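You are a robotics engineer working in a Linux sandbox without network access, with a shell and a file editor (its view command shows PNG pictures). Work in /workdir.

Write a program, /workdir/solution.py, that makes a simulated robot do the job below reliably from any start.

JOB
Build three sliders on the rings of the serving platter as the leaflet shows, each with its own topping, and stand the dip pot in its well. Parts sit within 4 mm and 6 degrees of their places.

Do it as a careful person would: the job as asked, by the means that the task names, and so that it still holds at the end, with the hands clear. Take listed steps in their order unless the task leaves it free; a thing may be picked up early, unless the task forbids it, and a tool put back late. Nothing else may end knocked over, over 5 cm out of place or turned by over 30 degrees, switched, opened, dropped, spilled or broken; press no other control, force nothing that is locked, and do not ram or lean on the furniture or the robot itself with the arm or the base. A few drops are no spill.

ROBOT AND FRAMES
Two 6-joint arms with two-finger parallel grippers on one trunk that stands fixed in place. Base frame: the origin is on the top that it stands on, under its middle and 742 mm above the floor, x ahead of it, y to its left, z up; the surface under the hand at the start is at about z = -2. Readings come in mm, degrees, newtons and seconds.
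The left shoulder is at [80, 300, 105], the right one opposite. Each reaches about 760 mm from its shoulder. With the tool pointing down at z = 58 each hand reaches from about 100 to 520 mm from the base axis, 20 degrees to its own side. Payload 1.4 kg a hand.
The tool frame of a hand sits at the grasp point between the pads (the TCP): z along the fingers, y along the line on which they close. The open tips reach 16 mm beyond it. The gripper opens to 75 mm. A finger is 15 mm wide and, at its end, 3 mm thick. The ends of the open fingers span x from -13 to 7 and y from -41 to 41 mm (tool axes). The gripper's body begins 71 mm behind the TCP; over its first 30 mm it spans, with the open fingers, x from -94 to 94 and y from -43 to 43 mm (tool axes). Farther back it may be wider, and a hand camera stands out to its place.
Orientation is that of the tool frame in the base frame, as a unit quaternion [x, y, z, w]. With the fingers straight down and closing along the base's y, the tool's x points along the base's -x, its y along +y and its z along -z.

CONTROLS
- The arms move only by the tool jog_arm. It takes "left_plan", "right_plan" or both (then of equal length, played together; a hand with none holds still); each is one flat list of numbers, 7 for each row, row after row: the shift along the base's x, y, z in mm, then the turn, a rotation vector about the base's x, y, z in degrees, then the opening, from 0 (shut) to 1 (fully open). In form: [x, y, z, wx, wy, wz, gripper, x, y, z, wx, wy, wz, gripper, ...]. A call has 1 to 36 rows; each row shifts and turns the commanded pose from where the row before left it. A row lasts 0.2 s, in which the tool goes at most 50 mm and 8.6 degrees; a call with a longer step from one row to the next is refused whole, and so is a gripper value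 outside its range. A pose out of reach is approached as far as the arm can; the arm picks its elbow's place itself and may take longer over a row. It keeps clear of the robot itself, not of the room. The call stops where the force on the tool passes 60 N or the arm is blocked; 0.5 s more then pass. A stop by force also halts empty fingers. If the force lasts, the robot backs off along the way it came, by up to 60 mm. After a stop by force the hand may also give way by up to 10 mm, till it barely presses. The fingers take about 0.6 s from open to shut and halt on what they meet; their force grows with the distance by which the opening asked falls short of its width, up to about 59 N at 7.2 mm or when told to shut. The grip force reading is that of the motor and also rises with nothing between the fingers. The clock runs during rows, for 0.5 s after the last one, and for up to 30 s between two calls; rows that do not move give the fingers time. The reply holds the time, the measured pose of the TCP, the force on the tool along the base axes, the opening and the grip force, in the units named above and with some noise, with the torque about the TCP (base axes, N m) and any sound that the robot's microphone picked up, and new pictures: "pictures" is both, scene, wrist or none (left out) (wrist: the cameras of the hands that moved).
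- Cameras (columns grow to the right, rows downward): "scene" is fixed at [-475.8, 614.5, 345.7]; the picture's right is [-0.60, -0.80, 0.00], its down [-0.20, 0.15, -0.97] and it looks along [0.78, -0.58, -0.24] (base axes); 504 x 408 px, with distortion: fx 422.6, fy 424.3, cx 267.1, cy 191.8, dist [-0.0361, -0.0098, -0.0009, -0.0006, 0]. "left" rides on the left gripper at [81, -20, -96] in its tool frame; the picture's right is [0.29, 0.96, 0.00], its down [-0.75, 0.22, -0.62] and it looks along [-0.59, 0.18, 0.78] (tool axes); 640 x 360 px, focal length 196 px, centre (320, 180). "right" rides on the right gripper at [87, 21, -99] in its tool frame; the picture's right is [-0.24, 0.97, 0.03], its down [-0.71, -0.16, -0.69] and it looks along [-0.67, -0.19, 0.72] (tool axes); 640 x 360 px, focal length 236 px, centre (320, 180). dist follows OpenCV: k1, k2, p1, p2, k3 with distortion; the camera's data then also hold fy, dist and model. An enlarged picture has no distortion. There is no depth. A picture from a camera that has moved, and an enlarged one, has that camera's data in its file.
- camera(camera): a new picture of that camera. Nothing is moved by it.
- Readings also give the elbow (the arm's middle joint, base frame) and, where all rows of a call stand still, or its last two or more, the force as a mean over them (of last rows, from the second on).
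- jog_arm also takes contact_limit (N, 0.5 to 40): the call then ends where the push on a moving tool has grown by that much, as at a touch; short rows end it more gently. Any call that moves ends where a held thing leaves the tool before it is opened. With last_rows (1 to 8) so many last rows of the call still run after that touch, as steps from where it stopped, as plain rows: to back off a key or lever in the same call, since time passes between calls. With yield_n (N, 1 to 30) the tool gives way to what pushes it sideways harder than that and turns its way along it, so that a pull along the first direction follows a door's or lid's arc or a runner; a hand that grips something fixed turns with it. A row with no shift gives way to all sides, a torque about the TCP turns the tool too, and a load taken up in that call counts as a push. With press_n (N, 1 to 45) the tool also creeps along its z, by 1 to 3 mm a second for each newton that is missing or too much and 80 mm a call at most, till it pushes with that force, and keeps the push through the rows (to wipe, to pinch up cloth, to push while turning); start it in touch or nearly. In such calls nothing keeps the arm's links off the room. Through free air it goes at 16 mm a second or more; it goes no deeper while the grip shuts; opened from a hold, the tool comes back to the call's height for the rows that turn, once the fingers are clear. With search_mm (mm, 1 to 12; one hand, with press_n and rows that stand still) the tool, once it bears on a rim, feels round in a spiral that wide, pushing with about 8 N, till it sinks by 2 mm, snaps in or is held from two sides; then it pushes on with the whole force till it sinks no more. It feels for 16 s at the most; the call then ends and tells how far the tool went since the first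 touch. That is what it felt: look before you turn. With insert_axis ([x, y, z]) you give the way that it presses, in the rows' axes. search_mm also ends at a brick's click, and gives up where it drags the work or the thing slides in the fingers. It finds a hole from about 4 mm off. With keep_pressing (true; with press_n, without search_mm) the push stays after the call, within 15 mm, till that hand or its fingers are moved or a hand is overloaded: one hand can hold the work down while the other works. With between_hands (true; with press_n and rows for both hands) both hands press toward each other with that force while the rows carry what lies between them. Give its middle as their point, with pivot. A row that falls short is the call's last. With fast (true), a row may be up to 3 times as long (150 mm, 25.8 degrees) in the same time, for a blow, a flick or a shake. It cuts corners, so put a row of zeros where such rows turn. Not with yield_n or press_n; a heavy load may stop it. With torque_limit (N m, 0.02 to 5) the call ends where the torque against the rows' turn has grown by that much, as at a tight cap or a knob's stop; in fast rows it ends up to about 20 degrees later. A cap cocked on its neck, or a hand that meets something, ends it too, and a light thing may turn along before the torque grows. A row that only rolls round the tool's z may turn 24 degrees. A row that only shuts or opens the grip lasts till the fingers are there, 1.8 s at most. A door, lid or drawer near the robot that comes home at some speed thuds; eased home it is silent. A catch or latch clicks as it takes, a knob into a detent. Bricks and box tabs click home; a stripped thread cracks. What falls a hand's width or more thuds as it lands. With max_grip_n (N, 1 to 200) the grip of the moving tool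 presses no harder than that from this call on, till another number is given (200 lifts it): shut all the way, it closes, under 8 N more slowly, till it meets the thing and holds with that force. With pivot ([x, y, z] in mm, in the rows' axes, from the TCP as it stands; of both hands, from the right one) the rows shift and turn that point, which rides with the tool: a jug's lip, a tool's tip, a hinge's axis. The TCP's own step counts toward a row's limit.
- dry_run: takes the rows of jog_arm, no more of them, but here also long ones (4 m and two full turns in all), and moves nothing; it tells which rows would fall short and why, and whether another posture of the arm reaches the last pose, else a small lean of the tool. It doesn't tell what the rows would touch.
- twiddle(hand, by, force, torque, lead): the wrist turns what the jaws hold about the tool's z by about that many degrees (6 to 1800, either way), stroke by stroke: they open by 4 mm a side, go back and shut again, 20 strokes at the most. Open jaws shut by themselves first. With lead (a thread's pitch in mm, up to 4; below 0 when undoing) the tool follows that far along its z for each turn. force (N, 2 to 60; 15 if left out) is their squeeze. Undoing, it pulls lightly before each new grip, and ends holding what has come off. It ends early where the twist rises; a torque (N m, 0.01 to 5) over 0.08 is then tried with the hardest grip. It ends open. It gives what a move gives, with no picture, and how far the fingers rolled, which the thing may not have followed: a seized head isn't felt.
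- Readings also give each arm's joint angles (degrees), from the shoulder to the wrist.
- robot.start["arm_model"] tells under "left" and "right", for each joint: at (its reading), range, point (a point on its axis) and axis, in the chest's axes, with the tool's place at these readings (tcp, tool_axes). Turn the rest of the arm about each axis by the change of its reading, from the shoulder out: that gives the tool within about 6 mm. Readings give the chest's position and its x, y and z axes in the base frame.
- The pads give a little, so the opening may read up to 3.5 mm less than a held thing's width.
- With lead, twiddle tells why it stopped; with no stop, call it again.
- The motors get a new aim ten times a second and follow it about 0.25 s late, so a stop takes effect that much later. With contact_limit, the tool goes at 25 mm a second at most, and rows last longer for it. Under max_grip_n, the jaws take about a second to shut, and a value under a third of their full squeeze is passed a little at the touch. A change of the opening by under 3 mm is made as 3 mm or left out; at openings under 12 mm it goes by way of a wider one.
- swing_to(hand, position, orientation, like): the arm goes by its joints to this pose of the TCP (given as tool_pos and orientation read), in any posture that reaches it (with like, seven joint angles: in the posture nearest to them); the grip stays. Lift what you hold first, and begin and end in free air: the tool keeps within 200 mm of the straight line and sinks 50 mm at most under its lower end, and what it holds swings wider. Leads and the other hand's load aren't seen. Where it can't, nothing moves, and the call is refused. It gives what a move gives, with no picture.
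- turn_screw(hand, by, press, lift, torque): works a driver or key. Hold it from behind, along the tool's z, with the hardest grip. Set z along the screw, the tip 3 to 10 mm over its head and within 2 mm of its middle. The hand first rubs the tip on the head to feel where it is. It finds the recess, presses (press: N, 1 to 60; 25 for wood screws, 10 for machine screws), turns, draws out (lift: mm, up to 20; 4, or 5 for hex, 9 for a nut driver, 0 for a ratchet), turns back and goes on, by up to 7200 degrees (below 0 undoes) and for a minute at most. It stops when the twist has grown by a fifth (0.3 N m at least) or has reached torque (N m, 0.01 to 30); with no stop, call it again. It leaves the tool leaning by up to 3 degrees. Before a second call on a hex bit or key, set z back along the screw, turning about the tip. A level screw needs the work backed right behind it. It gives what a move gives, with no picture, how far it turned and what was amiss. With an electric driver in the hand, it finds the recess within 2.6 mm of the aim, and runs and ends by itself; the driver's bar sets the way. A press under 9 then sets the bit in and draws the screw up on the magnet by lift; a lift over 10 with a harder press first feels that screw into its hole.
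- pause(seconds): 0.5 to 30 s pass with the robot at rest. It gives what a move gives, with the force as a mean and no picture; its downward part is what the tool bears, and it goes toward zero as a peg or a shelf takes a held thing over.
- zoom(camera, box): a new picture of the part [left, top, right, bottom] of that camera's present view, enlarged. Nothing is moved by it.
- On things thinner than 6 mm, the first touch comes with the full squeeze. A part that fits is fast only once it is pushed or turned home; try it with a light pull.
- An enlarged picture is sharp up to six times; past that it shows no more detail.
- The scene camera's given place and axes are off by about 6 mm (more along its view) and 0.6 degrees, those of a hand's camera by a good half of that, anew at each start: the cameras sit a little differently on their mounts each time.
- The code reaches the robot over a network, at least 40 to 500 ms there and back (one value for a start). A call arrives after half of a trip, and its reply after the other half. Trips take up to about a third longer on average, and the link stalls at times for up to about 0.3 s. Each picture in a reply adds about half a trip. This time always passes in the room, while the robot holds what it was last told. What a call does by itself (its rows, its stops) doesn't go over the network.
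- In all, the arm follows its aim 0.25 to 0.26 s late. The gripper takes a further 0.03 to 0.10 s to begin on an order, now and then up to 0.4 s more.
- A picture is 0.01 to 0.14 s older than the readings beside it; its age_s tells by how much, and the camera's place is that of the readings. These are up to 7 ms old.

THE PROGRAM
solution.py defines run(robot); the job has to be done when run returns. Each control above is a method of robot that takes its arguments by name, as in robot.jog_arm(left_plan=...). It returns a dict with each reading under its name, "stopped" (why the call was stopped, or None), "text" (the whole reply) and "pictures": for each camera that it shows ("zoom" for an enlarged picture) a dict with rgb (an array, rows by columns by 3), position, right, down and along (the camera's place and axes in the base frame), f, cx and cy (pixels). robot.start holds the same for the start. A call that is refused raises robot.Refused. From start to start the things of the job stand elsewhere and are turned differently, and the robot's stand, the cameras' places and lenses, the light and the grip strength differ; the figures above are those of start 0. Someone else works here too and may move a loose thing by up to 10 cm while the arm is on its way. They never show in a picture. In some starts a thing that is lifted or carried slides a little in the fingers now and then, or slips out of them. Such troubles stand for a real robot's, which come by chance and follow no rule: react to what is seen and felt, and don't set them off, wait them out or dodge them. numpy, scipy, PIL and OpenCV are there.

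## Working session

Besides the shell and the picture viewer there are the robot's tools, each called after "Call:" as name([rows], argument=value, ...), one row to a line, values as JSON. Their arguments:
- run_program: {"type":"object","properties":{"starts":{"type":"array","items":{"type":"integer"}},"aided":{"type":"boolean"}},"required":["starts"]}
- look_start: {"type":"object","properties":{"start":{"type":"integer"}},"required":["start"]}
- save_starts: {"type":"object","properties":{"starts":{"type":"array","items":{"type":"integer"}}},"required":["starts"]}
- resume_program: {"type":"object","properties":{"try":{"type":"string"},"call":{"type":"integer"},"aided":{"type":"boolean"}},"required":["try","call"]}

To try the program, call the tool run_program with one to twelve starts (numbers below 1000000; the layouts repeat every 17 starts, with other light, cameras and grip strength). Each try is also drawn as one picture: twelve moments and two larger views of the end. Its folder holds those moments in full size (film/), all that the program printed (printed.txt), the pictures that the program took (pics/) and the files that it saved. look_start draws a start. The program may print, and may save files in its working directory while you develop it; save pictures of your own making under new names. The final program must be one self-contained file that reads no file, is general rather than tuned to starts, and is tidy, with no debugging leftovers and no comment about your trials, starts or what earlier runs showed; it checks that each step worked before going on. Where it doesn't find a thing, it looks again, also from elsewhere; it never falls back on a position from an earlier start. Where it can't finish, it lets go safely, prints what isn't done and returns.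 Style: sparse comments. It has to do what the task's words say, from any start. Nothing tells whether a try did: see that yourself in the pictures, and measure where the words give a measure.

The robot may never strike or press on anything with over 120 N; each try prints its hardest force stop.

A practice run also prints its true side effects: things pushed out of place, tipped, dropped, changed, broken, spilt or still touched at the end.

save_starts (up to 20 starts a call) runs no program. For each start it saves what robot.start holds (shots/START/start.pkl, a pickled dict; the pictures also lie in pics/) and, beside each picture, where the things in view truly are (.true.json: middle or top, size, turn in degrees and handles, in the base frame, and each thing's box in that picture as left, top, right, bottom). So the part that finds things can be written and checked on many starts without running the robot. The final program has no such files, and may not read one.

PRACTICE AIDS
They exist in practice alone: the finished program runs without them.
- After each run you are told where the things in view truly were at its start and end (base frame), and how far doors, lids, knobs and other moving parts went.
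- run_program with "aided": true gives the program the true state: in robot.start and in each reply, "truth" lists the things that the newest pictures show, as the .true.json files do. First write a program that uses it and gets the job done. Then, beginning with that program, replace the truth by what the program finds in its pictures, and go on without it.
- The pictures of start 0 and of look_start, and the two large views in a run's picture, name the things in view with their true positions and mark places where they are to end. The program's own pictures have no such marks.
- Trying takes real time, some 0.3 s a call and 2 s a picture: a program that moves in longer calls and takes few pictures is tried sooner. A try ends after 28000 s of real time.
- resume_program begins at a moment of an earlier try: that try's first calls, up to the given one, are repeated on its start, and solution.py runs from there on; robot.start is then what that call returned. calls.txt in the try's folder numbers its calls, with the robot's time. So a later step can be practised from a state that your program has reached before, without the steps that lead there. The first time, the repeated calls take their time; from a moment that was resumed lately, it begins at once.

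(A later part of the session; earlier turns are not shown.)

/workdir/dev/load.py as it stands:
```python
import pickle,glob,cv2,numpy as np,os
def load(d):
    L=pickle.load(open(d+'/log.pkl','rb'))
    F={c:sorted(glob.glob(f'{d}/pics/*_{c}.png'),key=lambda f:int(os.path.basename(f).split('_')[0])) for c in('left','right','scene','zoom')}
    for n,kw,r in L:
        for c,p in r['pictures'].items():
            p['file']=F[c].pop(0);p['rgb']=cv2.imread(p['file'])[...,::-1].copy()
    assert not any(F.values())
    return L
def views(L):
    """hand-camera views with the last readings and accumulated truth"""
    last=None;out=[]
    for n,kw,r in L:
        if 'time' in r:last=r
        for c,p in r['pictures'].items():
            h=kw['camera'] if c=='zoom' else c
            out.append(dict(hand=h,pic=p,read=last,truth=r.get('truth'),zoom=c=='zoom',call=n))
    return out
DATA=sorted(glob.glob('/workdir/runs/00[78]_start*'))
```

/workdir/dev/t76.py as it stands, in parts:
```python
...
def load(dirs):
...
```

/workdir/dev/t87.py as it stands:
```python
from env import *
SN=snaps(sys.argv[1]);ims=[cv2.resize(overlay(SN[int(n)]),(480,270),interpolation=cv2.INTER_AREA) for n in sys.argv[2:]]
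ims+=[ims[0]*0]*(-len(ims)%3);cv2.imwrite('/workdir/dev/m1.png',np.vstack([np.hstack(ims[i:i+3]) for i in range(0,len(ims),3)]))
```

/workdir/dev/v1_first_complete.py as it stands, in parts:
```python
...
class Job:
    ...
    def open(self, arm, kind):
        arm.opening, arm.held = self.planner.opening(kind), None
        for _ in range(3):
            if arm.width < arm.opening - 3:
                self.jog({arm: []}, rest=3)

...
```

Call:
run_program(starts=[370,480,482], aided=true)

```text
start 370: the program ran to its end; ended at 1299 s after 1001 calls; force stops 0; side effects: none; picture: runs/057_start370/film.png
truly, at the start (base frame, mm): serving platter middle [274.0, 179.0, 0.0], turned 171.0 degrees; bottom bun middle [255.0, -236.0, 3.0], turned -117.0 degrees; fried patty middle [442.0, 510.0, 2.0], turned -97.0 degrees; tomato slice middle [337.0, 532.0, 0.0], turned -7.0 degrees; sesame top bun middle [361.0, -152.0, 9.0], turned -139.0 degrees; bottom bun middle [322.0, 453.0, 3.0], turned 153.0 degrees; fried patty middle [433.0, 430.0, 2.0], turned -47.0 degrees; onion slice middle [244.0, -306.0, 0.0], turned -48.0 degrees; sesame top bun middle [376.0, -232.0, 9.0], turned 114.0 degrees; bottom bun middle [332.0, 355.0, 3.0], turned 67.0 degrees; fried patty middle [423.0, 350.0, 2.0], turned 3.0 degrees; pineapple slice middle [266.0, -147.0, 0.0], turned 2.0 degrees; sesame top bun middle [503.0, 346.0, 9.0], turned 105.0 degrees; dip pot middle [355.0, -303.0, 13.0], turned 34.0 degrees; cream tray middle [341.0, -238.0, -3.0], turned -98.0 degrees; white tray middle [419.0, 432.0, -3.0], turned -97.0 degrees
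truly, at the end (base frame, mm): serving platter middle [274.0, 179.0, 0.0], turned 171.0 degrees; bottom bun middle [279.0, 212.0, 17.0], turned 49.0 degrees; fried patty middle [280.0, 212.0, 32.0], turned -120.0 degrees; tomato slice middle [373.0, 194.0, 43.0], turned -57.0 degrees; sesame top bun middle [374.0, 195.0, 62.0], turned -84.0 degrees; bottom bun middle [184.0, 224.0, 17.0], turned -163.0 degrees; fried patty middle [184.0, 224.0, 32.0], turned -36.0 degrees; sesame top bun middle [184.0, 224.0, 63.0], turned -25.0 degrees; bottom bun middle [375.0, 195.0, 17.0], turned 77.0 degrees; fried patty middle [374.0, 194.0, 31.0], turned -74.0 degrees; pineapple slice middle [183.0, 225.0, 44.0], turned 68.0 degrees; sesame top bun middle [279.0, 209.0, 62.0], turned 44.0 degrees; dip pot middle [220.0, 143.0, 21.0], turned -50.0 degrees; white tray middle [417.0, 409.0, -3.0], turned -91.0 degrees; cream tray middle [344.0, -243.0, -3.0], turned -98.0 degrees; napkin middle [448.0, 680.0, 17.0], its own corners [[490.0, 722.0, -8.0], [327.0, 710.0, -1.0], [471.0, 608.0, 27.0], [564.0, 623.0, -7.0]], 21% lying open
The platter is complete.

start 480: the program ran to its end; ended at 2836 s after 1806 calls; force stops 0; side effects: sb heel1 broken; picture: runs/057_start480/film.png
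truly, at the start (base frame, mm): serving platter middle [303.0, 52.0, 8.0], turned 85.0 degrees; bottom bun middle [316.0, 468.0, 11.0], turned -94.0 degrees; fried patty middle [398.0, 478.0, 10.0], turned -90.0 degrees; tomato slice middle [283.0, 313.0, 8.0], turned -115.0 degrees; sesame top bun middle [386.0, -179.0, 17.0], turned -92.0 degrees; bottom bun middle [295.0, 385.0, 11.0], turned -111.0 degrees; fried patty middle [398.0, 398.0, 10.0], turned -40.0 degrees; onion slice middle [290.0, -327.0, 8.0], turned -42.0 degrees; sesame top bun middle [377.0, -252.0, 17.0], turned -86.0 degrees; bottom bun middle [285.0, -253.0, 11.0], turned 175.0 degrees; fried patty middle [398.0, 318.0, 10.0], turned 10.0 degrees; pineapple slice middle [295.0, -167.0, 8.0], turned 8.0 degrees; sesame top bun middle [364.0, -332.0, 17.0], turned 117.0 degrees; dip pot middle [480.0, 321.0, 21.0], turned 145.0 degrees; cream tray middle [378.0, -250.0, 5.0], turned -92.0 degrees; white tray middle [383.0, 398.0, 5.0], turned -90.0 degrees
truly, at the end (base frame, mm): serving platter middle [303.0, 52.0, 8.0], turned 85.0 degrees; bottom bun middle [341.0, 145.0, 25.0], turned -155.0 degrees; fried patty middle [341.0, 145.0, 40.0], turned 164.0 degrees; tomato slice middle [327.0, -45.0, 47.0], turned 172.0 degrees; sesame top bun middle [332.0, 50.0, 70.0], turned -40.0 degrees; bottom bun middle [325.0, -43.0, 22.0], turned 46.0 degrees; fried patty middle [327.0, -43.0, 35.0], turned 175.0 degrees; onion slice middle [332.0, 49.0, 51.0], turned 16.0 degrees; sesame top bun middle [343.0, 144.0, 71.0], turned -30.0 degrees; bottom bun middle [334.0, 51.0, 25.0], turned -145.0 degrees; fried patty middle [334.0, 50.0, 40.0], turned -24.0 degrees; pineapple slice middle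 [342.0, 146.0, 52.0], turned 43.0 degrees; sesame top bun middle [327.0, -45.0, 65.0], turned -153.0 degrees; dip pot middle [263.0, 104.0, 29.0], turned -7.0 degrees; white tray middle [384.0, 398.0, 5.0], turned -90.0 degrees; cream tray middle [378.0, -250.0, 5.0], turned -92.0 degrees
The platter is complete.

start 482: the program ran to its end; ended at 981 s after 768 calls; force stops 0; side effects: none; picture: runs/057_start482/film.png
truly, at the start (base frame, mm): serving platter middle [242.0, 42.0, 5.0], turned -8.0 degrees; bottom bun middle [249.0, 431.0, 8.0], turned 130.0 degrees; fried patty middle [361.0, 443.0, 7.0], turned -88.0 degrees; tomato slice middle [284.0, 350.0, 5.0], turned -59.0 degrees; sesame top bun middle [448.0, 296.0, 14.0], turned 179.0 degrees; bottom bun middle [307.0, -324.0, 8.0], turned 99.0 degrees; fried patty middle [365.0, 361.0, 7.0], turned -38.0 degrees; onion slice middle [307.0, -398.0, 5.0], turned -47.0 degrees; sesame top bun middle [410.0, -330.0, 14.0], turned -55.0 degrees; bottom bun middle [255.0, 278.0, 8.0], turned -147.0 degrees; fried patty middle [368.0, 278.0, 7.0], turned 12.0 degrees; pineapple slice middle [328.0, -235.0, 6.0], turned 3.0 degrees; sesame top bun middle [402.0, -419.0, 14.0], turned 159.0 degrees; dip pot middle [422.0, -256.0, 18.0], turned 32.0 degrees; cream tray middle [405.0, -328.0, 2.0], turned -97.0 degrees; white tray middle [350.0, 360.0, 2.0], turned -88.0 degrees
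truly, at the end (base frame, mm): serving platter middle [242.0, 42.0, 5.0], turned -8.0 degrees; bottom bun middle [236.0, 12.0, 22.0], turned 40.0 degrees; fried patty middle [237.0, 11.0, 37.0], turned 160.0 degrees; tomato slice middle [142.0, 24.0, 49.0], turned -129.0 degrees; sesame top bun middle [238.0, 10.0, 68.0], turned 122.0 degrees; bottom bun middle [141.0, 24.0, 22.0], turned -10.0 degrees; fried patty middle [141.0, 24.0, 37.0], turned -91.0 degrees; onion slice middle [237.0, 11.0, 49.0], turned 23.0 degrees; sesame top bun middle [141.0, 23.0, 68.0], turned -100.0 degrees; bottom bun middle [334.0, -4.0, 22.0], turned 178.0 degrees; fried patty middle [334.0, -3.0, 37.0], turned -31.0 degrees; pineapple slice middle [333.0, -3.0, 49.0], turned -4.0 degrees; sesame top bun middle [333.0, -2.0, 69.0], turned -85.0 degrees; dip pot middle [297.0, 80.0, 26.0], turned -139.0 degrees; white tray middle [350.0, 360.0, 2.0], turned -88.0 degrees; cream tray middle [405.0, -328.0, 2.0], turned -97.0 degrees
The platter is complete.
```

```bash
cd /workdir && cp dev/final_v3.py solution.py && python3 dev/ev.py runs/057_*; grep -n "PLAN\|!!\|found " runs/057_start480/out.txt | cut -c1-135
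```

```text
057_start370 | The platter is complete. | plans 40 stock 1 moved 4 found 7 shift 20 !! 13 notseen 0 t 1299.0
      bot 0.2 fri 1.4 tom 2.1 ses 0.8 | bot 1.7 fri 2.0 oni 1.7 ses 1.3 | bot 1.7 fri 1.7 pin 0.5 ses 1.7 | dip 1.0
057_start480 | The platter is complete. | plans 66 stock 1 moved 0 found 7 shift 1 !! 17 notseen 0 t 2835.4
      bot 3.9 fri 3.9 tom 2.0 ses 2.0 | bot 1.8 fri 0.8 oni 2.4 ses 2.5 | bot 1.8 fri 1.8 pin 1.1 ses 1.3 | dip 0.2
057_start482 | The platter is complete. | plans 23 stock 1 moved 0 found 4 shift 0 !! 4 notseen 0 t 980.6
      bot 0.2 fri 0.2 tom 0.8 ses 1.1 | bot 2.2 fri 0.7 oni 0.7 ses 0.7 | bot 1.0 fri 0.0 pin 1.0 ses 1.4 | dip 0.8
9:PLAN INJECT flip dip pot 0 [176.4  16.2   0.1] [-47.6 133.1 -18. ]
39:   !! None [('left hand out of reach, approached as far as the arm can', "row 3 (row 3: the arm can't take that pose from this postu
59:PLAN INJECT done
62:   found overturned dip pot [173.7  14.8  -0.1] [0.  0.1 1. ]
63:PLAN dip pot [49. 45. -6.] left [173.7  14.8  -0.1] tilt 0 turn 0 cost 0.0 [-112.   45.    0.]
106:PLAN dip pot [49. 45. -6.] left [257.4 -53.6  17.4] tilt 10 turn 0 cost 0.5 None
135:PLAN INJECT flip bottom bun 0 [154.7 -57.9  -0.3] [-124.1  148.8  -17.9]
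179:PLAN INJECT done
182:   found overturned bottom bun [153.2 -59.9  -0.1] [0.  0.2 1. ]
183:PLAN bottom bun [-98. -32.   0.] right [153.2 -59.9  -0.1] tilt 0 turn 0 cost -3.5 [336.9  35.2 -14. ]
229:PLAN bottom bun [-98. -32.   0.] left [300.7 384.4   3.9] tilt 10 turn 0 cost 0.5 None
257:PLAN bottom bun [ 98. -32.   0.] left [323.5 467.9   4.2] tilt 0 turn 0 cost 0.0 None
286:PLAN bottom bun [  0. -32.   0.] right [ 292.8 -253.6    4.9] tilt 10 turn 0 cost 0.5 None
313:PLAN patty [-99.2 -32.   16. ] left [405.9 398.7   5. ] tilt 10 turn -10 cost 0.5 None
341:PLAN patty [  0.8 -32.3  16. ] left [406.  318.4   5.1] tilt 10 turn -10 cost 0.7 None
370:PLAN patty [ 97.8 -31.4  16. ] left [406.  478.5   5.1] tilt 0 turn 50 cost 1.2 None
397:PLAN pineapple [ 97.9 -31.5  30. ] left [ 303.5 -167.4    5.3] tilt 28 turn 0 cost 4.0 None
424:PLAN onion [  0.4 -31.7  30. ] right [ 297.9 -327.4    5.4] tilt 10 turn 0 cost 0.5 None
451:PLAN tomato [-98.8 -31.9  30. ] left [290.9 313.2   5.6] tilt 10 turn 40 cost 1.3 None
475:   !! lift first 7.262618309759643 13.406043681433339
480:PLAN INJECT flip top bun 0 [450.9 379.9   5.4] [ 344.1 -114.4  -13.7]
503:   !! stopped in row 5 (left hand): the held thing left the tool; the commanded pose is now the measured one []
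508:   !! lift first 13.45816463163463 57.07466272454598
545:   found overturned top bun [338.3 -94.6  16.2] [-0.1  0.3  1. ]
546:   !! doubt tomato [333.9 -49.2  48.5]
547:PLAN tomato [-98.8 -31.9  30. ] left [338.3 -94.6  16.2] tilt 0 turn -20 cost -2.6 [-310.8   -7.5  -13.8]
565:   found overturned top bun [332.1 -87.6  23.9] [-0.1  0.1  1. ]
566:PLAN tomato [-98.8 -31.9  30. ] right [332.1 -87.6  23.9] tilt 0 turn 40 cost -2.6 [336.8  35.  -13.8]
612:PLAN tomato [-98.8 -31.9  30. ] right [333.9 -49.2  48.5] tilt 0 turn 0 cost 0.0 None
619:   found tomato [334.4 -21.5  51. ] [-0. -0.  1.]
620:   !! doubt patty [333.6 -48.6  34.9]
621:   !! doubt onion [340.2  48.6  48.7]
622:PLAN patty [-99.2 -32.   16. ] right [334.4 -21.5  51. ] tilt 0 turn 0 cost 0.7 [-65.  45.   0.]
649:PLAN patty [-99.2 -32.   16. ] right [333.6 -48.6  34.9] tilt 0 turn 0 cost 0.0 None
654:PLAN patty [-99.2 -32.   16. ] right [324.4 -52.7  35.1] tilt 0 turn 0 cost 0.0 None
658:   !! doubt bottom bun [333.8 -49.1  19.3]
659:PLAN bottom bun [-98. -32.   0.] right [323.8 -53.5  35.1] tilt 0 turn 0 cost 1.4 [-222.5  -11.   -13.9]
666:   found patty [330.9 -22.5  36.4] [ 0.1 -0.1  1. ]
667:PLAN bottom bun [-98. -32.   0.] right [330.9 -22.5  36.4] tilt 0 turn 0 cost 1.8 [-222.5  -11.   -13.9]
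678:PLAN bottom bun [-98. -32.   0.] right [332.5 -21.1  35. ] tilt 0 turn 40 cost 2.6 [-222.5  -11.   -13.8]
709:PLAN bottom bun [-98. -32.   0.] left [333.8 -49.1  19.3] tilt 10 turn 0 cost 0.5 None
715:PLAN bottom bun [-98. -32.   0.] left [328.  -40.6  19.3] tilt 10 turn 0 cost 0.5 None
727:PLAN bottom bun [-98. -32.   0.] right [327.1 -38.7  19.3] tilt 0 turn -40 cost 0.8 None
736:   found bottom bun [330.5 -22.8  19.4] [0. 0. 1.]
737:PLAN bottom bun [-98. -32.   0.] right [330.5 -22.8  19.4] tilt 10 turn 40 cost 2.9 None
768:PLAN bottom bun [-98. -32.   0.] right [326.6 -51.3  19.4] tilt 0 turn -40 cost 0.8 None
794:PLAN patty [-98.6 -31.6  16. ] right [ 303.4 -167.3    5.8] tilt 0 turn 20 cost 0.3 None
821:   !! doubt bottom bun [334.2 -46.3  19.4]
823:PLAN bottom bun [-98. -32.   0.] right [328.8 -49.5  35.1] tilt 0 turn 0 cost 1.5 [-222.5  -10.9  -13.9]
854:PLAN bottom bun [-98. -32.   0.] right [334.2 -46.3  19.4] tilt 0 turn 10 cost 0.1 None
882:PLAN patty [-98.2 -31.8  16. ] right [ 304.3 -166.3    5.9] tilt 0 turn 30 cost 0.4 None
909:PLAN patty [-98.2 -31.8  16. ] right [329.5 -48.5  35.2] tilt 0 turn 0 cost 0.0 None
935:PLAN patty [-98.2 -31.8  16. ] right [330.6 -47.5  35.2] tilt 0 turn 0 cost 0.0 None
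948:   !! doubt bottom bun [333.2 -44.2  19.5]
965:PLAN bottom bun [-98. -32.   0.] right [333.1 -48.1  35.2] tilt 0 turn 0 cost 1.5 [-222.4  -10.9  -13.8]
998:PLAN bottom bun [-98. -32.   0.] right [333.2 -44.2  19.5] tilt 0 turn 10 cost 0.2 None
1024:PLAN patty [-98.5 -31.8  16. ] right [ 304.  -166.7    6. ] tilt 0 turn 10 cost 0.3 None
1052:PLAN patty [-98.5 -31.8  16. ] right [329.7 -48.8  35.3] tilt 0 turn 0 cost 0.0 None
1078:PLAN patty [-98.5 -31.8  16. ] right [330.6 -47.4  35.3] tilt 0 turn 0 cost 0.0 None
1091:   !! doubt bottom bun [333.5 -45.6  19.5]
1106:PLAN bottom bun [-98. -32.   0.] right [332.3 -47.6  35.3] tilt 0 turn 0 cost 1.5 [-222.4  -10.9  -13.8]
1137:PLAN bottom bun [-98. -32.   0.] right [333.5 -45.6  19.5] tilt 0 turn 10 cost 0.1 None
1152:   !! stopped in row 2 (right hand): the held thing left the tool; the commanded pose is now the measured one []
1166:PLAN bottom bun [-98. -32.   0.] right [330.1 -49.8  19.6] tilt 0 turn 10 cost 0.1 None
1192:PLAN bottom bun [-98. -32.   0.] right [330.6 -50.   19.7] tilt 0 turn 10 cost 0.1 None
1205:   !! stopped in row 1 (right hand): the held thing left the tool; the commanded pose is now the measured one []
1218:PLAN bottom bun [-98. -32.   0.] right [330.4 -49.4  19.6] tilt 0 turn 10 cost 0.1 None
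1231:   !! stopped in row 2 (right hand): the held thing left the tool; the commanded pose is now the measured one []
1244:PLAN patty [-98.7 -30.9  16. ] right [ 304.6 -166.2    6. ] tilt 0 turn 30 cost 0.4 None
1269:   !! doubt bottom bun [326.6 -52.4  19.6]
1271:PLAN bottom bun [-98. -32.   0.] right [328.8 -49.6  35.4] tilt 0 turn 0 cost 1.4 [-222.4  -10.9  -13.8]
1306:PLAN bottom bun [-98. -32.   0.] right [326.6 -52.4  19.6] tilt 0 turn 0 cost 0.0 None
1333:PLAN patty [-98.  -31.8  16. ] right [ 304.  -166.4    6. ] tilt 0 turn 10 cost 0.4 None
1358:   !! doubt bottom bun [334.7 -45.5  19.6]
1360:PLAN bottom bun [-98. -32.   0.] right [329.5 -48.5  35.4] tilt 0 turn 0 cost 1.4 [-222.4  -10.9  -13.8]
1391:PLAN bottom bun [-98. -32.   0.] right [334.7 -45.5  19.6] tilt 0 turn -20 cost 0.2 None
1418:PLAN bottom bun [-98. -32.   0.] right [330.9 -49.9  19.7] tilt 0 turn 10 cost 0.1 None
1445:PLAN patty [-98.2 -32.2  16. ] right [ 304.7 -166.4    6.1] tilt 0 turn 30 cost 0.4 None
1473:PLAN patty [-98.2 -32.2  16. ] right [331.1 -47.5  35.4] tilt 0 turn 0 cost 0.0 None
1499:PLAN patty [-98.2 -32.2  16. ] right [331.  -45.9  35.4] tilt 0 turn 0 cost 0.0 None
1504:PLAN tomato [-97.6 -31.   30. ] right [260.7  -8.4  19.7] tilt 0 turn 0 cost 0.0 None
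1509:   !! doubt patty [332.2 -45.7  35.4]
1510:PLAN patty [-96.6 -31.8  16. ] right [332.2 -45.7  35.4] tilt 0 turn 0 cost 0.0 None
1516:PLAN onion [  0.4 -31.7  30. ] left [340.2  48.6  48.7] tilt 0 turn 0 cost 0.0 None
1522:PLAN tomato [-97.4 -31.8  30. ] right [260.8  -8.3  19.7] tilt 0 turn 0 cost 0.0 None
1551:PLAN tomato [-97.4 -31.8  30. ] right [331.3 -47.6  49.2] tilt 0 turn 0 cost 0.0 None
1583:PLAN top bun [ 98.1 -32.2  41. ] left [302.2 385.3   6.2] tilt 0 turn 0 cost 0.0 None
1612:PLAN top bun [ -0.2 -31.2  40. ] right [ 393.2 -178.9    6.3] tilt 10 turn -20 cost 0.7 None
1641:PLAN top bun [-97.8 -31.4  40. ] right [ 371.7 -331.5    6.4] tilt 10 turn -40 cost 1.3 None
1669:PLAN top bun [-97.8 -31.4  40. ] right [331.  -46.2  59.2] tilt 0 turn 0 cost 0.0 None
```

```bash
cd /workdir && sed -n 543,566p runs/057_start480/out.txt | cut -c1-170; python3 - <<'E'
import pickle,numpy as np
L=pickle.load(open('runs/057_start480/log.pkl','rb'));S=pickle.load(open('runs/057_start480/snap.pkl','rb'))
N={s['call']:s['n'] for s in S};last=None;c=0
for i,(n,kw,r) in enumerate(L):
    if r['pictures'] and r.get('truth') and i>520:
        T=[(t['name'][:3],[int(x) for x in t['centre']],t['tilt'],int(t['size'][2])) for t in r['truth'] if 'centre' in t and t['name'].split()[-1] in('bun','patty','slice') and np.hypot(t['centre'][0]-326,t['centre'][1]+55)<55]
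        if len(T)>=3 and T!=last:
            print(i,N.get(i),T);last=T;c+=1
            if c>14:break
E
```

```text
      travel [ 60.   99.9 140. ] [ 0.4 -3.6 -0. ] 69.0
   look 247 ['pla'] absent [] [-0.1  0.1  0. ] 0.9841
   found overturned top bun [338.3 -94.6  16.2] [-0.1  0.3  1. ]
   !! doubt tomato [333.9 -49.2  48.5]
PLAN tomato [-98.8 -31.9  30. ] left [338.3 -94.6  16.2] tilt 0 turn -20 cost -2.6 [-310.8   -7.5  -13.8]
      travel [329.1 -75.6  86.2] [-1.   4.6 -0. ] 69.0
      travel [329.1 -75.6  78.7] [-0.4 -0.2  0.1] 69.0
   look 248 ['top', 'top', 'pla'] absent [] [ 0.6 -0.  -0. ] 0.9839
   rest [ 1.  0. 18.] (np.float64(0.58), array([-1.8,  1.4, -2.7])) (np.float64(1.0), array([-3.4,  7.6,  1.3]), array([-8.7, 11.8]))
   inspect 249 overturned top bun True [-3.4  7.6  4.1] [ 0.6 -0.  -0. ]
   rest [ 1.  0. 18.] (np.float64(0.56), array([ 0.4, -4.5, -0.8])) (np.float64(1.0), array([-0.1, -0.2,  0.9]), array([-8.7, 12.9]))
   inspect 250 overturned top bun True [-0.  -0.1 -0.2] [ 0.  -0.   0.1]
      settle [-2.3 -1.9  6.3]
      settle [-0.3 -0.7  6.1]
   rest [ 1.  0. 18.] (np.float64(0.61), array([  7. , -10.3,  -4.6])) (np.float64(1.0), array([2.3, 1.1, 0.4]), array([-8.7, 13.5]))
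   inspect 251 overturned top bun False [-0. -0. -0.] [0. 0. 0.]
      travel [329.2 -75.8  86.8] [ 1.5 -4.5 -1.1] 69.0
      travel [329.2 -75.8 135. ] [ 1.4 -0.4  0.8] 69.0
   look 252 ['top', 'pla'] absent [] [-0.  -0.2  0.1] 0.9837
      travel [207.4 403.1 145. ] [-0.1  5.6 -2.1] 69.0
      travel [320.5 -81.6 135. ] [-1.5 -1.4  1.2] 75.0
   look 253 ['top', 'top', 'pla'] absent [] [ 0.5 -0.3  0.3] 0.9836
   found overturned top bun [332.1 -87.6  23.9] [-0.1  0.1  1. ]
PLAN tomato [-98.8 -31.9  30. ] right [332.1 -87.6  23.9] tilt 0 turn 40 cost -2.6 [336.8  35.  -13.8]
537 212 [('tom', [326, -46, 71], 1, 10), ('bot', [326, -49, 25], 0, 16), ('fri', [326, -48, 40], 0, 14)]
540 214 [('tom', [326, -48, 62], 0, 10), ('bot', [326, -49, 25], 0, 16), ('fri', [326, -48, 40], 0, 14)]
548 216 [('tom', [326, -49, 51], 0, 10), ('bot', [326, -49, 25], 0, 16), ('fri', [326, -48, 40], 0, 14)]
593 230 [('tom', [327, -22, 51], 0, 10), ('bot', [327, -26, 25], 0, 16), ('fri', [327, -25, 39], 0, 14), ('ses', [325, -85, 31], 165, 27)]
654 258 [('tom', [327, -22, 51], 0, 10), ('bot', [327, -26, 25], 0, 16), ('fri', [327, -25, 39], 0, 14), ('ses', [326, -85, 31], 165, 27)]
656 259 [('tom', [327, -22, 51], 0, 10), ('bot', [327, -26, 25], 0, 16), ('fri', [327, -25, 39], 0, 14), ('ses', [327, -84, 48], 165, 27)]
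662 260 [('tom', [327, -22, 51], 0, 10), ('bot', [327, -26, 25], 0, 16), ('fri', [327, -25, 39], 0, 14)]
713 280 [('tom', [323, -21, 51], 0, 10), ('bot', [325, -23, 25], 0, 16), ('fri', [325, -22, 40], 0, 14)]
715 281 [('tom', [324, -21, 71], 0, 10), ('bot', [325, -23, 25], 0, 16), ('fri', [325, -22, 40], 0, 14)]
1640 668 [('tom', [328, -45, 74], 0, 10), ('bot', [326, -43, 22], 0, 16), ('fri', [328, -44, 35], 0, 14)]
1643 670 [('tom', [325, -48, 61], 1, 10), ('bot', [326, -43, 22], 0, 16), ('fri', [328, -44, 35], 0, 14)]
1650 672 [('tom', [326, -47, 47], 0, 10), ('bot', [326, -43, 22], 0, 16), ('fri', [328, -44, 35], 0, 14)]
1665 679 [('tom', [325, -45, 47], 0, 10), ('bot', [326, -42, 22], 0, 16), ('fri', [328, -43, 35], 0, 14)]
1667 680 [('tom', [325, -45, 65], 0, 10), ('bot', [326, -42, 22], 0, 16), ('fri', [328, -43, 35], 0, 14)]
1669 681 [('tom', [326, -44, 66], 0, 10), ('bot', [326, -42, 22], 0, 16), ('fri', [328, -43, 35], 0, 14)]
```

```bash
cd /workdir && export OMP_NUM_THREADS=1 OPENBLAS_NUM_THREADS=1 && sed -n '649,678p;709,745p' runs/057_start480/out.txt | grep -v travel | cut -c1-150; python3 dev/t87.py runs/057_start480 $(sed -n '649,666p;709,736p' runs/057_start480/out.txt | awk '/inspect/{print $2}' | head -9) | tail -2
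```

```text
PLAN patty [-99.2 -32.   16. ] right [333.6 -48.6  34.9] tilt 0 turn 0 cost 0.0 None
   look 288 ['top', 'pla'] absent [] [ 0.1 -0.1 -0.2] 0.9836
   inspect 289 patty True [-9.2 -4.1  0.1] [ 0.1 -0.1 -0.2]
PLAN patty [-99.2 -32.   16. ] right [324.4 -52.7  35.1] tilt 0 turn 0 cost 0.0 None
   look 290 ['top', 'pla'] absent [] [ 0.5 -0.7 -0.2] 0.9835
   inspect 291 patty True [-0.6 -0.9  0. ] [ 0.6 -0.4 -0.1]
   !! doubt bottom bun [333.8 -49.1  19.3]
PLAN bottom bun [-98. -32.   0.] right [323.8 -53.5  35.1] tilt 0 turn 0 cost 1.4 [-222.5  -11.   -13.9]
   look 292 ['top', 'pla'] absent [] [ 0.4 -0.5 -0.2] 0.9835
   inspect 293 patty True [-0.5 -0.7 -0. ] [ 0.4 -0.3 -0.1]
   inspect 294 patty False [-0.1 -0.2 -0. ] [0. 0. 0.]
   look 295 ['top', 'pla'] absent [] [-0.   0.2  0.2] 0.9835
   found patty [330.9 -22.5  36.4] [ 0.1 -0.1  1. ]
PLAN bottom bun [-98. -32.   0.] right [330.9 -22.5  36.4] tilt 0 turn 0 cost 1.8 [-222.5  -11.   -13.9]
   look 296 ['top', 'pla'] absent [] [-0.5  0.2  0.2] 0.9836
   rest [ 1.  0. 18.] (np.float64(0.61), array([7.6, 5.6, 5.2])) (np.float64(0.97), array([-3.3, -3.7, 21.7]), array([  0.2, -27.3]))
   inspect 297 patty True [-3.5 -3.9  5. ] [-0.6  0.1  0.2]
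   rest [ 1.  0. 18.] (np.float64(0.61), array([ 2.4, -2.5,  6.3])) (np.float64(0.85), array([-0.8, -6.1, 19. ]), array([ -8.7, -16.3]))
   shifted patty [-1.8 -5.6  0.3] 151
   inspect 298 patty True [-0.9 -6.3 -2.9] [ 0.  0. -0.]
      settle [ 1.3 -0.3  2.4]
   rest [ 1.  0. 34.] (np.float64(0.94), array([ 5.6, 11.2,  0.6])) (np.float64(0.83), array([-2.3,  3.2,  3.1]), array([-10.3, -14.9]))
   inspect 299 patty True [ 6.  11.7 -3.4] [-0. -0. -0.]
PLAN bottom bun [-98. -32.   0.] right [332.5 -21.1  35. ] tilt 0 turn 40 cost 2.6 [-222.5  -11.   -13.8]
PLAN bottom bun [-98. -32.   0.] left [333.8 -49.1  19.3] tilt 10 turn 0 cost 0.5 None
   look 312 ['top', 'pla'] absent [] [-0.3 -0.3  0.3] 0.9834
   inspect 313 bottom bun True [-5.8  8.5 -0. ] [-0.3 -0.3  0.3]
PLAN bottom bun [-98. -32.   0.] left [328.  -40.6  19.3] tilt 10 turn 0 cost 0.5 None
   look 314 ['top', 'pla'] absent [] [-0.7 -0.5 -0.5] 0.9834
   inspect 315 bottom bun True [-0.4  0.8 -0. ] [-0.7 -0.6 -0.3]
   inspect 316 bottom bun True [-0.2  0.6  0. ] [ 0.  -0.8  0.4]
      settle [ 0.4 -0.1  7. ]
   inspect 317 bottom bun True [-0.3  0.5  0. ] [ 0.3 -0.8  0.7]
      settle [ 0.4  0.6 10.1]
      settle [0.4 0.4 7.7]
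      settle [0.9 0.6 5.1]
      settle [0.7 0.8 3.7]
      settle [0.8 0.6 2.8]
PLAN bottom bun [-98. -32.   0.] right [327.1 -38.7  19.3] tilt 0 turn -40 cost 0.8 None
   look 318 ['top', 'top', 'pla'] absent [] [ 0.4 -0.5  0. ] 0.9833
   inspect 319 bottom bun False [-0.   0.1  0. ] [ 0.4 -0.5  0. ]
   look 320 ['top', 'top', 'pla'] absent [] [-0.1 -0.1 -0.1] 0.9833
   found bottom bun [330.5 -22.8  19.4] [0. 0. 1.]
PLAN bottom bun [-98. -32.   0.] right [330.5 -22.8  19.4] tilt 10 turn 40 cost 2.9 None
   look 321 ['pla'] absent [] [ 0.  -0.1 -0.4] 0.9832
   rest [ 1.  0. 18.] (np.float64(0.77), array([ 2. ,  1. , -4.8])) (np.float64(0.83), array([ 2.1,  3.1, -6. ]), array([ 1. , -2.7]))
   inspect 322 bottom bun True [ 2.1  2.8 -5.6] [ 0.  -0.1 -0.4]
   rest [ 1.  0. 18.] (np.float64(0.64), array([-0.1, -0.2, -3.7])) (np.float64(0.74), array([-1.2, -2. , -4.6]), array([1.7, 0.8]))
   inspect 323 bottom bun True [-0.4 -0.9  0.7] [0.3 0.3 0.2]
      settle [1.2 1.8 9. ]
   rest [ 1.  0. 18.] (np.float64(0.67), array([-0.1, -0. , -1.5])) (np.float64(0.73), array([-0.7, -0.6, -4.9]), array([1.5, 1. ]))
```

View /workdir/dev/m1.png

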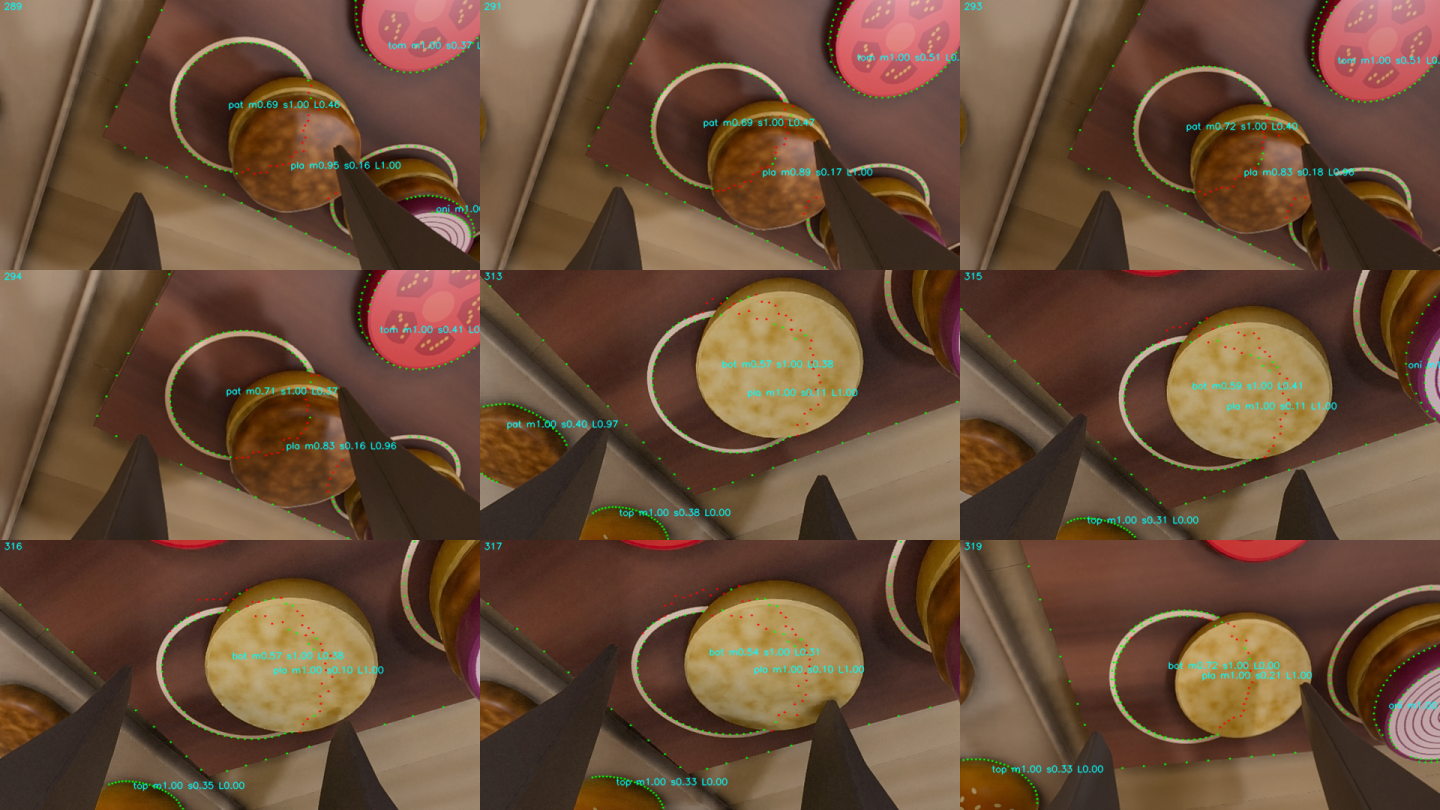

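```bash
cd /workdir && cat dev/env.py dev/t87.py
```

```text
import sys,glob,time;sys.path.insert(0,'/workdir/dev')
from load import *; from mont import mont
for f in sorted(glob.glob('/workdir/dev/src/*.py')):exec(compile(open(f).read(),f,'exec'))
np.set_printoptions(precision=2,suppress=True,linewidth=200)
def dots(im,U,col,k=1,r=12):
    for u in U: cv2.circle(im,tuple(map(int,np.clip(((u+.5)*k-.5)*16,-1e6,1e6))),r,col,-1,cv2.LINE_AA,4)
def show(v,k=1,g=.7): return cv2.resize(np.uint8(255*(v.image[...,::-1]/255)**g),None,fx=k,fy=k,interpolation=cv2.INTER_CUBIC)
def drawfit(im,f,k=1):dots(im,f.points[f.on_edge],(0,255,0),k);dots(im,f.points[~f.on_edge],(0,0,255),k)
def label(im,u,t):cv2.putText(im,t,(int(u[0])-20,int(u[1])),0,.4,(255,255,0),1,cv2.LINE_AA)
def snaps(d,f=None):
    L=pickle.load(open(d+'/log.pkl','rb'));SN=pickle.load(open(f or d+'/snap.pkl','rb'))
    F={c:sorted(glob.glob(f'{d}/pics/*_{c}.png'),key=lambda f:int(os.path.basename(f).split('_')[0])) for c in('left','right','scene','zoom')}
    for n,kw,r in L:
        for c,p in r['pictures'].items():p['file']=F[c].pop(0) if F[c] else None
    for sn in SN:
        (c,p),=L[sn['call']][2]['pictures'].items();sn['pic']=p;sn['zoom']=c=='zoom';sn['file']=p['file'];sn['truth']=L[sn['call']][2].get('truth')
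    return {sn['n']:sn for sn in SN}
def restore(sn):
    v=View({**sn['pic'],'rgb':cv2.imread(sn['file'])[...,::-1]});S=Scene([]);S.common=sn['common']
    for k in('p','R','hand_p','hand_R','width'):setattr(v,k,sn[k])
    h=sn['held'];v.arm=SimpleNamespace(held=h and SimpleNamespace(part=Thing(h[0],None,None,None),p=h[1],R=h[2],size=h[3]))
    S.parts=[Thing(*t[:4]) for t in sn['parts']];S.platter=Thing('platter',*sn['platter'],on_platter());S.mask(v);return S,v
def overlay(sn,k=1):
    S,v=restore(sn);im=show(v,k);h=v.arm.held
    for kind,p,R,s,rank in [(t.kind,t.p,t.R,S.size,v.rank.get(t,0)) for t in S.parts+[S.platter] if t is S.platter or not S.covered(t)]+([(h.part.kind,v.hand_p+v.hand_R@h.p,v.hand_R@h.R,h.size,200)] if h else []):
        f=fit(v,kind,p,R,s,8.,1.5,rank)
        if f and norm(p-v.p)<400:
            drawfit(im,f,k);label(im,f.points.mean(0)*k,f'{kind[:3]} m{f.match:.2f} s{f.shown:.2f} L{likeness(v,f,rank):.2f}')
    label(im,(25,12),str(sn['n']));return im
def light(d):
    L=pickle.load(open(d+'/log.pkl','rb'))
    for p in L[0][2]['pictures'].values():p['rgb']=np.zeros((2,2,3))
    return L
from env import *
SN=snaps(sys.argv[1]);ims=[cv2.resize(overlay(SN[int(n)]),(480,270),interpolation=cv2.INTER_AREA) for n in sys.argv[2:]]
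ims+=[ims[0]*0]*(-len(ims)%3);cv2.imwrite('/workdir/dev/m1.png',np.vstack([np.hstack(ims[i:i+3]) for i in range(0,len(ims),3)]))
```

```bash
cd /workdir && grep -n "PLAN\|!!\|found \|moved" runs/057_start370/out.txt | cut -c1-135 | head -60; python3 - <<'E'
import pickle,numpy as np
L=pickle.load(open('runs/057_start370/log.pkl','rb'));S=pickle.load(open('runs/057_start370/snap.pkl','rb'))
N={s['call']:s['n'] for s in S};last={}
for i,(n,kw,r) in enumerate(L):
    if r['pictures'] and r.get('truth'):
        for t in r['truth']:
            if t['name'] in('white tray','cream tray'):
                if t['name'] in last and np.abs(np.array(t['centre'])-last[t['name']][0]).max()>1.5:print(last[t['name']][1],i,N.get(i),t['name'],t['centre'])
                last[t['name']]=np.array(t['centre']),N.get(i)
E
```

```text
9:PLAN INJECT flip dip pot 0 [201.6  76.1  -4.9] [ 59.4 115.9 -18. ]
52:PLAN INJECT done
55:   found overturned dip pot [203.   76.7  -7.5] [ 0. -0.  1.]
56:PLAN dip pot [49. 45. -6.] left [203.   76.7  -7.5] tilt 0 turn -10 cost -3.2 [-154.3  470.5  -13.8]
101:PLAN dip pot [49. 45. -6.] right [ 362.7 -304.8   -3.4] tilt 10 turn -10 cost 0.6 None
135:PLAN bottom bun [ 98. -32.   0.] left [325.1 454.   -2.6] tilt 0 turn 0 cost 0.4 None
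149:   !! stopped in row 10 (left hand): the held thing left the tool; the commanded pose is now the measured one []
156:   found bottom bun [292.5 333.2  -3.5] [0. 0. 1.]
157:PLAN bottom bun [ 98. -32.   0.] left [292.5 333.2  -3.5] tilt 20 turn -10 cost 7.0 None
188:PLAN bottom bun [-98. -32.   0.] left [336.2 356.6  -3. ] tilt 0 turn 30 cost 0.6 None
193:   moved bottom bun [336.3 356.6  -2.9] [354.7 326.8  -2.9]
194:PLAN bottom bun [-98. -32.   0.] left [354.7 326.8  -2.9] tilt 0 turn -10 cost 5.6 None
198:   moved patty [427.5 351.7  -2.8] [412.8 456.4  28.9]
228:PLAN INJECT flip bottom bun 0 [348.4 389.1  -2.9] [ -37.2 -218.9  -14.2]
245:   !! stopped in row 19 (right hand): the held thing left the tool; the commanded pose is now the measured one []
252:   found bottom bun [384.2  -5.5  -6.9] [-0.  0.  1.]
253:PLAN bottom bun [  0. -32.   0.] left [384.2  -5.5  -6.9] tilt 10 turn -20 cost 0.7 None
284:PLAN patty [ 98.3 -31.2  16. ] left [412.8 456.4  28.9] tilt 0 turn 0 cost 0.4 None
288:   moved patty [437.6 431.   -3.1] [434.4 330.6  -3. ]
293:   moved patty [447.  510.5  -3.1] [437.2 411.2  -3.8]
294:   found patty [441.1 493.   -6.6] [-0.  0.  1.]
295:PLAN patty [ 98.3 -31.2  16. ] left [437.2 411.2  -3.8] tilt 10 turn -20 cost 1.1 None
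321:PLAN patty [  0.4 -32.8  16. ] left [441.1 493.   -6.6] tilt 10 turn -20 cost 0.7 None
354:PLAN patty [-98.1 -31.8  16. ] left [434.4 330.6  -3. ] tilt 20 turn 60 cost 4.1 None
385:PLAN pineapple [ 97.8 -31.2  30. ] left [ 269.6 -146.1   -3.2] tilt 20 turn 0 cost 2.4 None
412:PLAN tomato [-97.2 -31.4  30. ] left [341.6 533.3  -3.1] tilt 0 turn 30 cost 0.4 None
419:   found tomato [331.5 504.9  -2.2] [-0.   0.1  1. ]
420:PLAN tomato [-97.2 -31.4  30. ] left [331.5 504.9  -2.2] tilt 0 turn 0 cost 0.0 None
447:PLAN onion [ -0.4 -32.8  30. ] right [ 246.5 -305.6   -3.1] tilt 28 turn -30 cost 4.4 None
474:PLAN INJECT flip top bun 0 [326.8 150.4  11. ] [-53.6  22.8   0.1]
514:PLAN INJECT done
517:   found overturned top bun [326.2 149.8  14.3] [0.1 0.1 1. ]
518:   !! doubt tomato [377.1 196.3  40.7]
519:   !! doubt onion [283.  213.1  40.7]
520:PLAN tomato [-97.2 -31.4  30. ] left [326.2 149.8  14.3] tilt 0 turn -60 cost -1.5 [-42.8 327.  -13.4]
547:   !! None [('left hand out of reach, approached as far as the arm can', "row 3 (row 3: the arm can't take that pose from this post
569:PLAN tomato [-97.2 -31.4  30. ] left [377.1 196.3  40.7] tilt 0 turn 0 cost 0.0 None
576:PLAN onion [ -0.4 -32.8  30. ] left [283.  213.1  40.7] tilt 0 turn 0 cost 0.0 None
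581:PLAN top bun [ 97.8 -31.9  41. ] left [ 274.  -149.2   -2.3] tilt 20 turn 0 cost 2.4 None
605:   !! stopped in row 1 (left hand): the held thing left the tool; the commanded pose is now the measured one []
613:   !! doubt bottom bun [188.6 223.2  11.1]
614:   !! doubt patty [189.7 223.1  27. ]
615:   !! doubt pineapple [190.  224.4  40.8]
617:PLAN bottom bun [ 98. -32.   0.] left [185.9 225.9  51.7] tilt 0 turn 30 cost 1.9 [-25.  45.   0.]
643:PLAN bottom bun [ 98. -32.   0.] left [190.  224.4  40.8] tilt 0 turn 30 cost 2.9 [ -30.7 -184.6  -14.1]
681:PLAN bottom bun [ 98. -32.   0.] left [189.7 223.1  27. ] tilt 0 turn 30 cost 2.2 [116.  45.   0.]
711:PLAN bottom bun [ 98. -32.   0.] left [188.6 223.2  11.1] tilt 0 turn 40 cost 1.2 None
738:PLAN patty [ 97.9 -32.   16. ] left [157.  154.2  11.1] tilt 0 turn 30 cost 1.0 None
742:   !! doubt bottom bun [186.8 226.8  11.1]
743:PLAN bottom bun [ 98. -32.   0.] left [186.8 226.8  11.1] tilt 0 turn 30 cost 0.9 None
748:PLAN patty [ 97.9 -31.9  16. ] left [157.  154.1  11.1] tilt 0 turn 30 cost 1.0 None
778:PLAN pineapple [ 97.6 -31.7  30. ] left [335.9 356.8  -2.8] tilt 0 turn 30 cost 0.9 None
784:   !! doubt patty [187.3 226.1  27. ]
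785:PLAN patty [ 97.9 -31.9  16. ] left [187.3 226.1  27. ] tilt 0 turn 30 cost 0.9 None
791:PLAN pineapple [ 97.7 -31.7  30. ] left [336.2 356.5  -2.8] tilt 0 turn 30 cost 0.9 None
818:PLAN top bun [ 97.8 -32.   41. ] left [295.2 134.4  11.1] tilt 0 turn 0 cost 0.4 None
845:PLAN top bun [ -0.2 -32.7  40. ] left [511.6 333.3  -2.4] tilt 20 turn 40 cost 2.8 None
875:PLAN top bun [-97.2 -31.3  40. ] right [ 364.9 -150.6   -2.4] tilt 20 turn 20 cost 8.9 [-65.  45.   0.]
904:PLAN top bun [-97.2 -31.3  40. ] left [333.9 127.   11.2] tilt 0 turn -20 cost 0.4 None
918:   !! stopped in row 3 (left hand): the held thing left the tool; the commanded pose is now the measured one []
71 191 72 white tray [417.0, 409.0, -3.0]
238 607 239 cream tray [344.0, -243.0, -3.0]
```

```bash
cd /workdir && export OMP_NUM_THREADS=1 OPENBLAS_NUM_THREADS=1 && sed -n '156,180p' runs/057_start370/out.txt | cut -c1-170; python3 dev/t87.py runs/057_start370 68 69 70 71 72 73 | tail -2
```

```text
   found bottom bun [292.5 333.2  -3.5] [0. 0. 1.]
PLAN bottom bun [ 98. -32.   0.] left [292.5 333.2  -3.5] tilt 20 turn -10 cost 7.0 None
      travel [287.1 333.4  52.5] [-5.8  0.2  1.2] 69.9
   shifted top bun [  5.9 -10.7  -5.4] 366
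   shifted tomato [  2.6  -4.1 -10. ] 305
   look 73 ['pat', 'pla'] absent [] [ 0.1 -0.  -0.2] 0.9894
   rest [1. 1. 0.] (np.float64(0.92), array([ 0.8,  0.2, -1.4])) (np.float64(0.92), array([ 0.5,  0.1, -1.2]), array([0.5, 0.3]))
   inspect 74 bottom bun True [-0.5  0.1  0.7] [ 0.1  0.  -0.1]
   inspect 75 bottom bun True [ 0.   0.1 -0.2] [0.1 0.  0.3]
      settle [ 1.8 -0.4  6.7]
   inspect 76 bottom bun True [ 0.1  0.1 -0.1] [-0.  -0.   0.1]
      settle [-0.8 -0.8  5. ]
      settle [-1.3  0.1  0.3]
   width bottom bun -4.1
   held [ 0.5 -0.5 19.8] raw [-2.2  0.1  1.1] along -1.8 [ 0. -0. -0.] 53.3
   held [-1.2 -0.5 20.4] raw [ 0.2  0.  -0.2] along 0.1 [ 0. -0. -0.] 53.3
      travel [289.3 334.3  48.6] [1.1 0.4 0.1] 53.3
      travel [179.4 227.5  49.8] [ 0.9 -3.3  2.4] 53.3
   look 79 ['pla'] absent [] [ 0.1  0.1 -0.2] 0.9904
   held [-1.  -0.5 20.3] raw [ 0.2 -0.  -0.3] along -0.0 [ 0.  0. -0.] 53.3
   look 81 ['pla'] absent [] [-0.   0.3 -0.1] 0.9907
   held [-0.9 -0.5 20.3] raw [-0.   0.1 -0. ] along -0.0 [-0.  0.  0.] 53.3
      settle [-5.5  3.   7. ]
      settle [-3.4  2.8  0.5]
      settle [1.  0.5 0.1]
```

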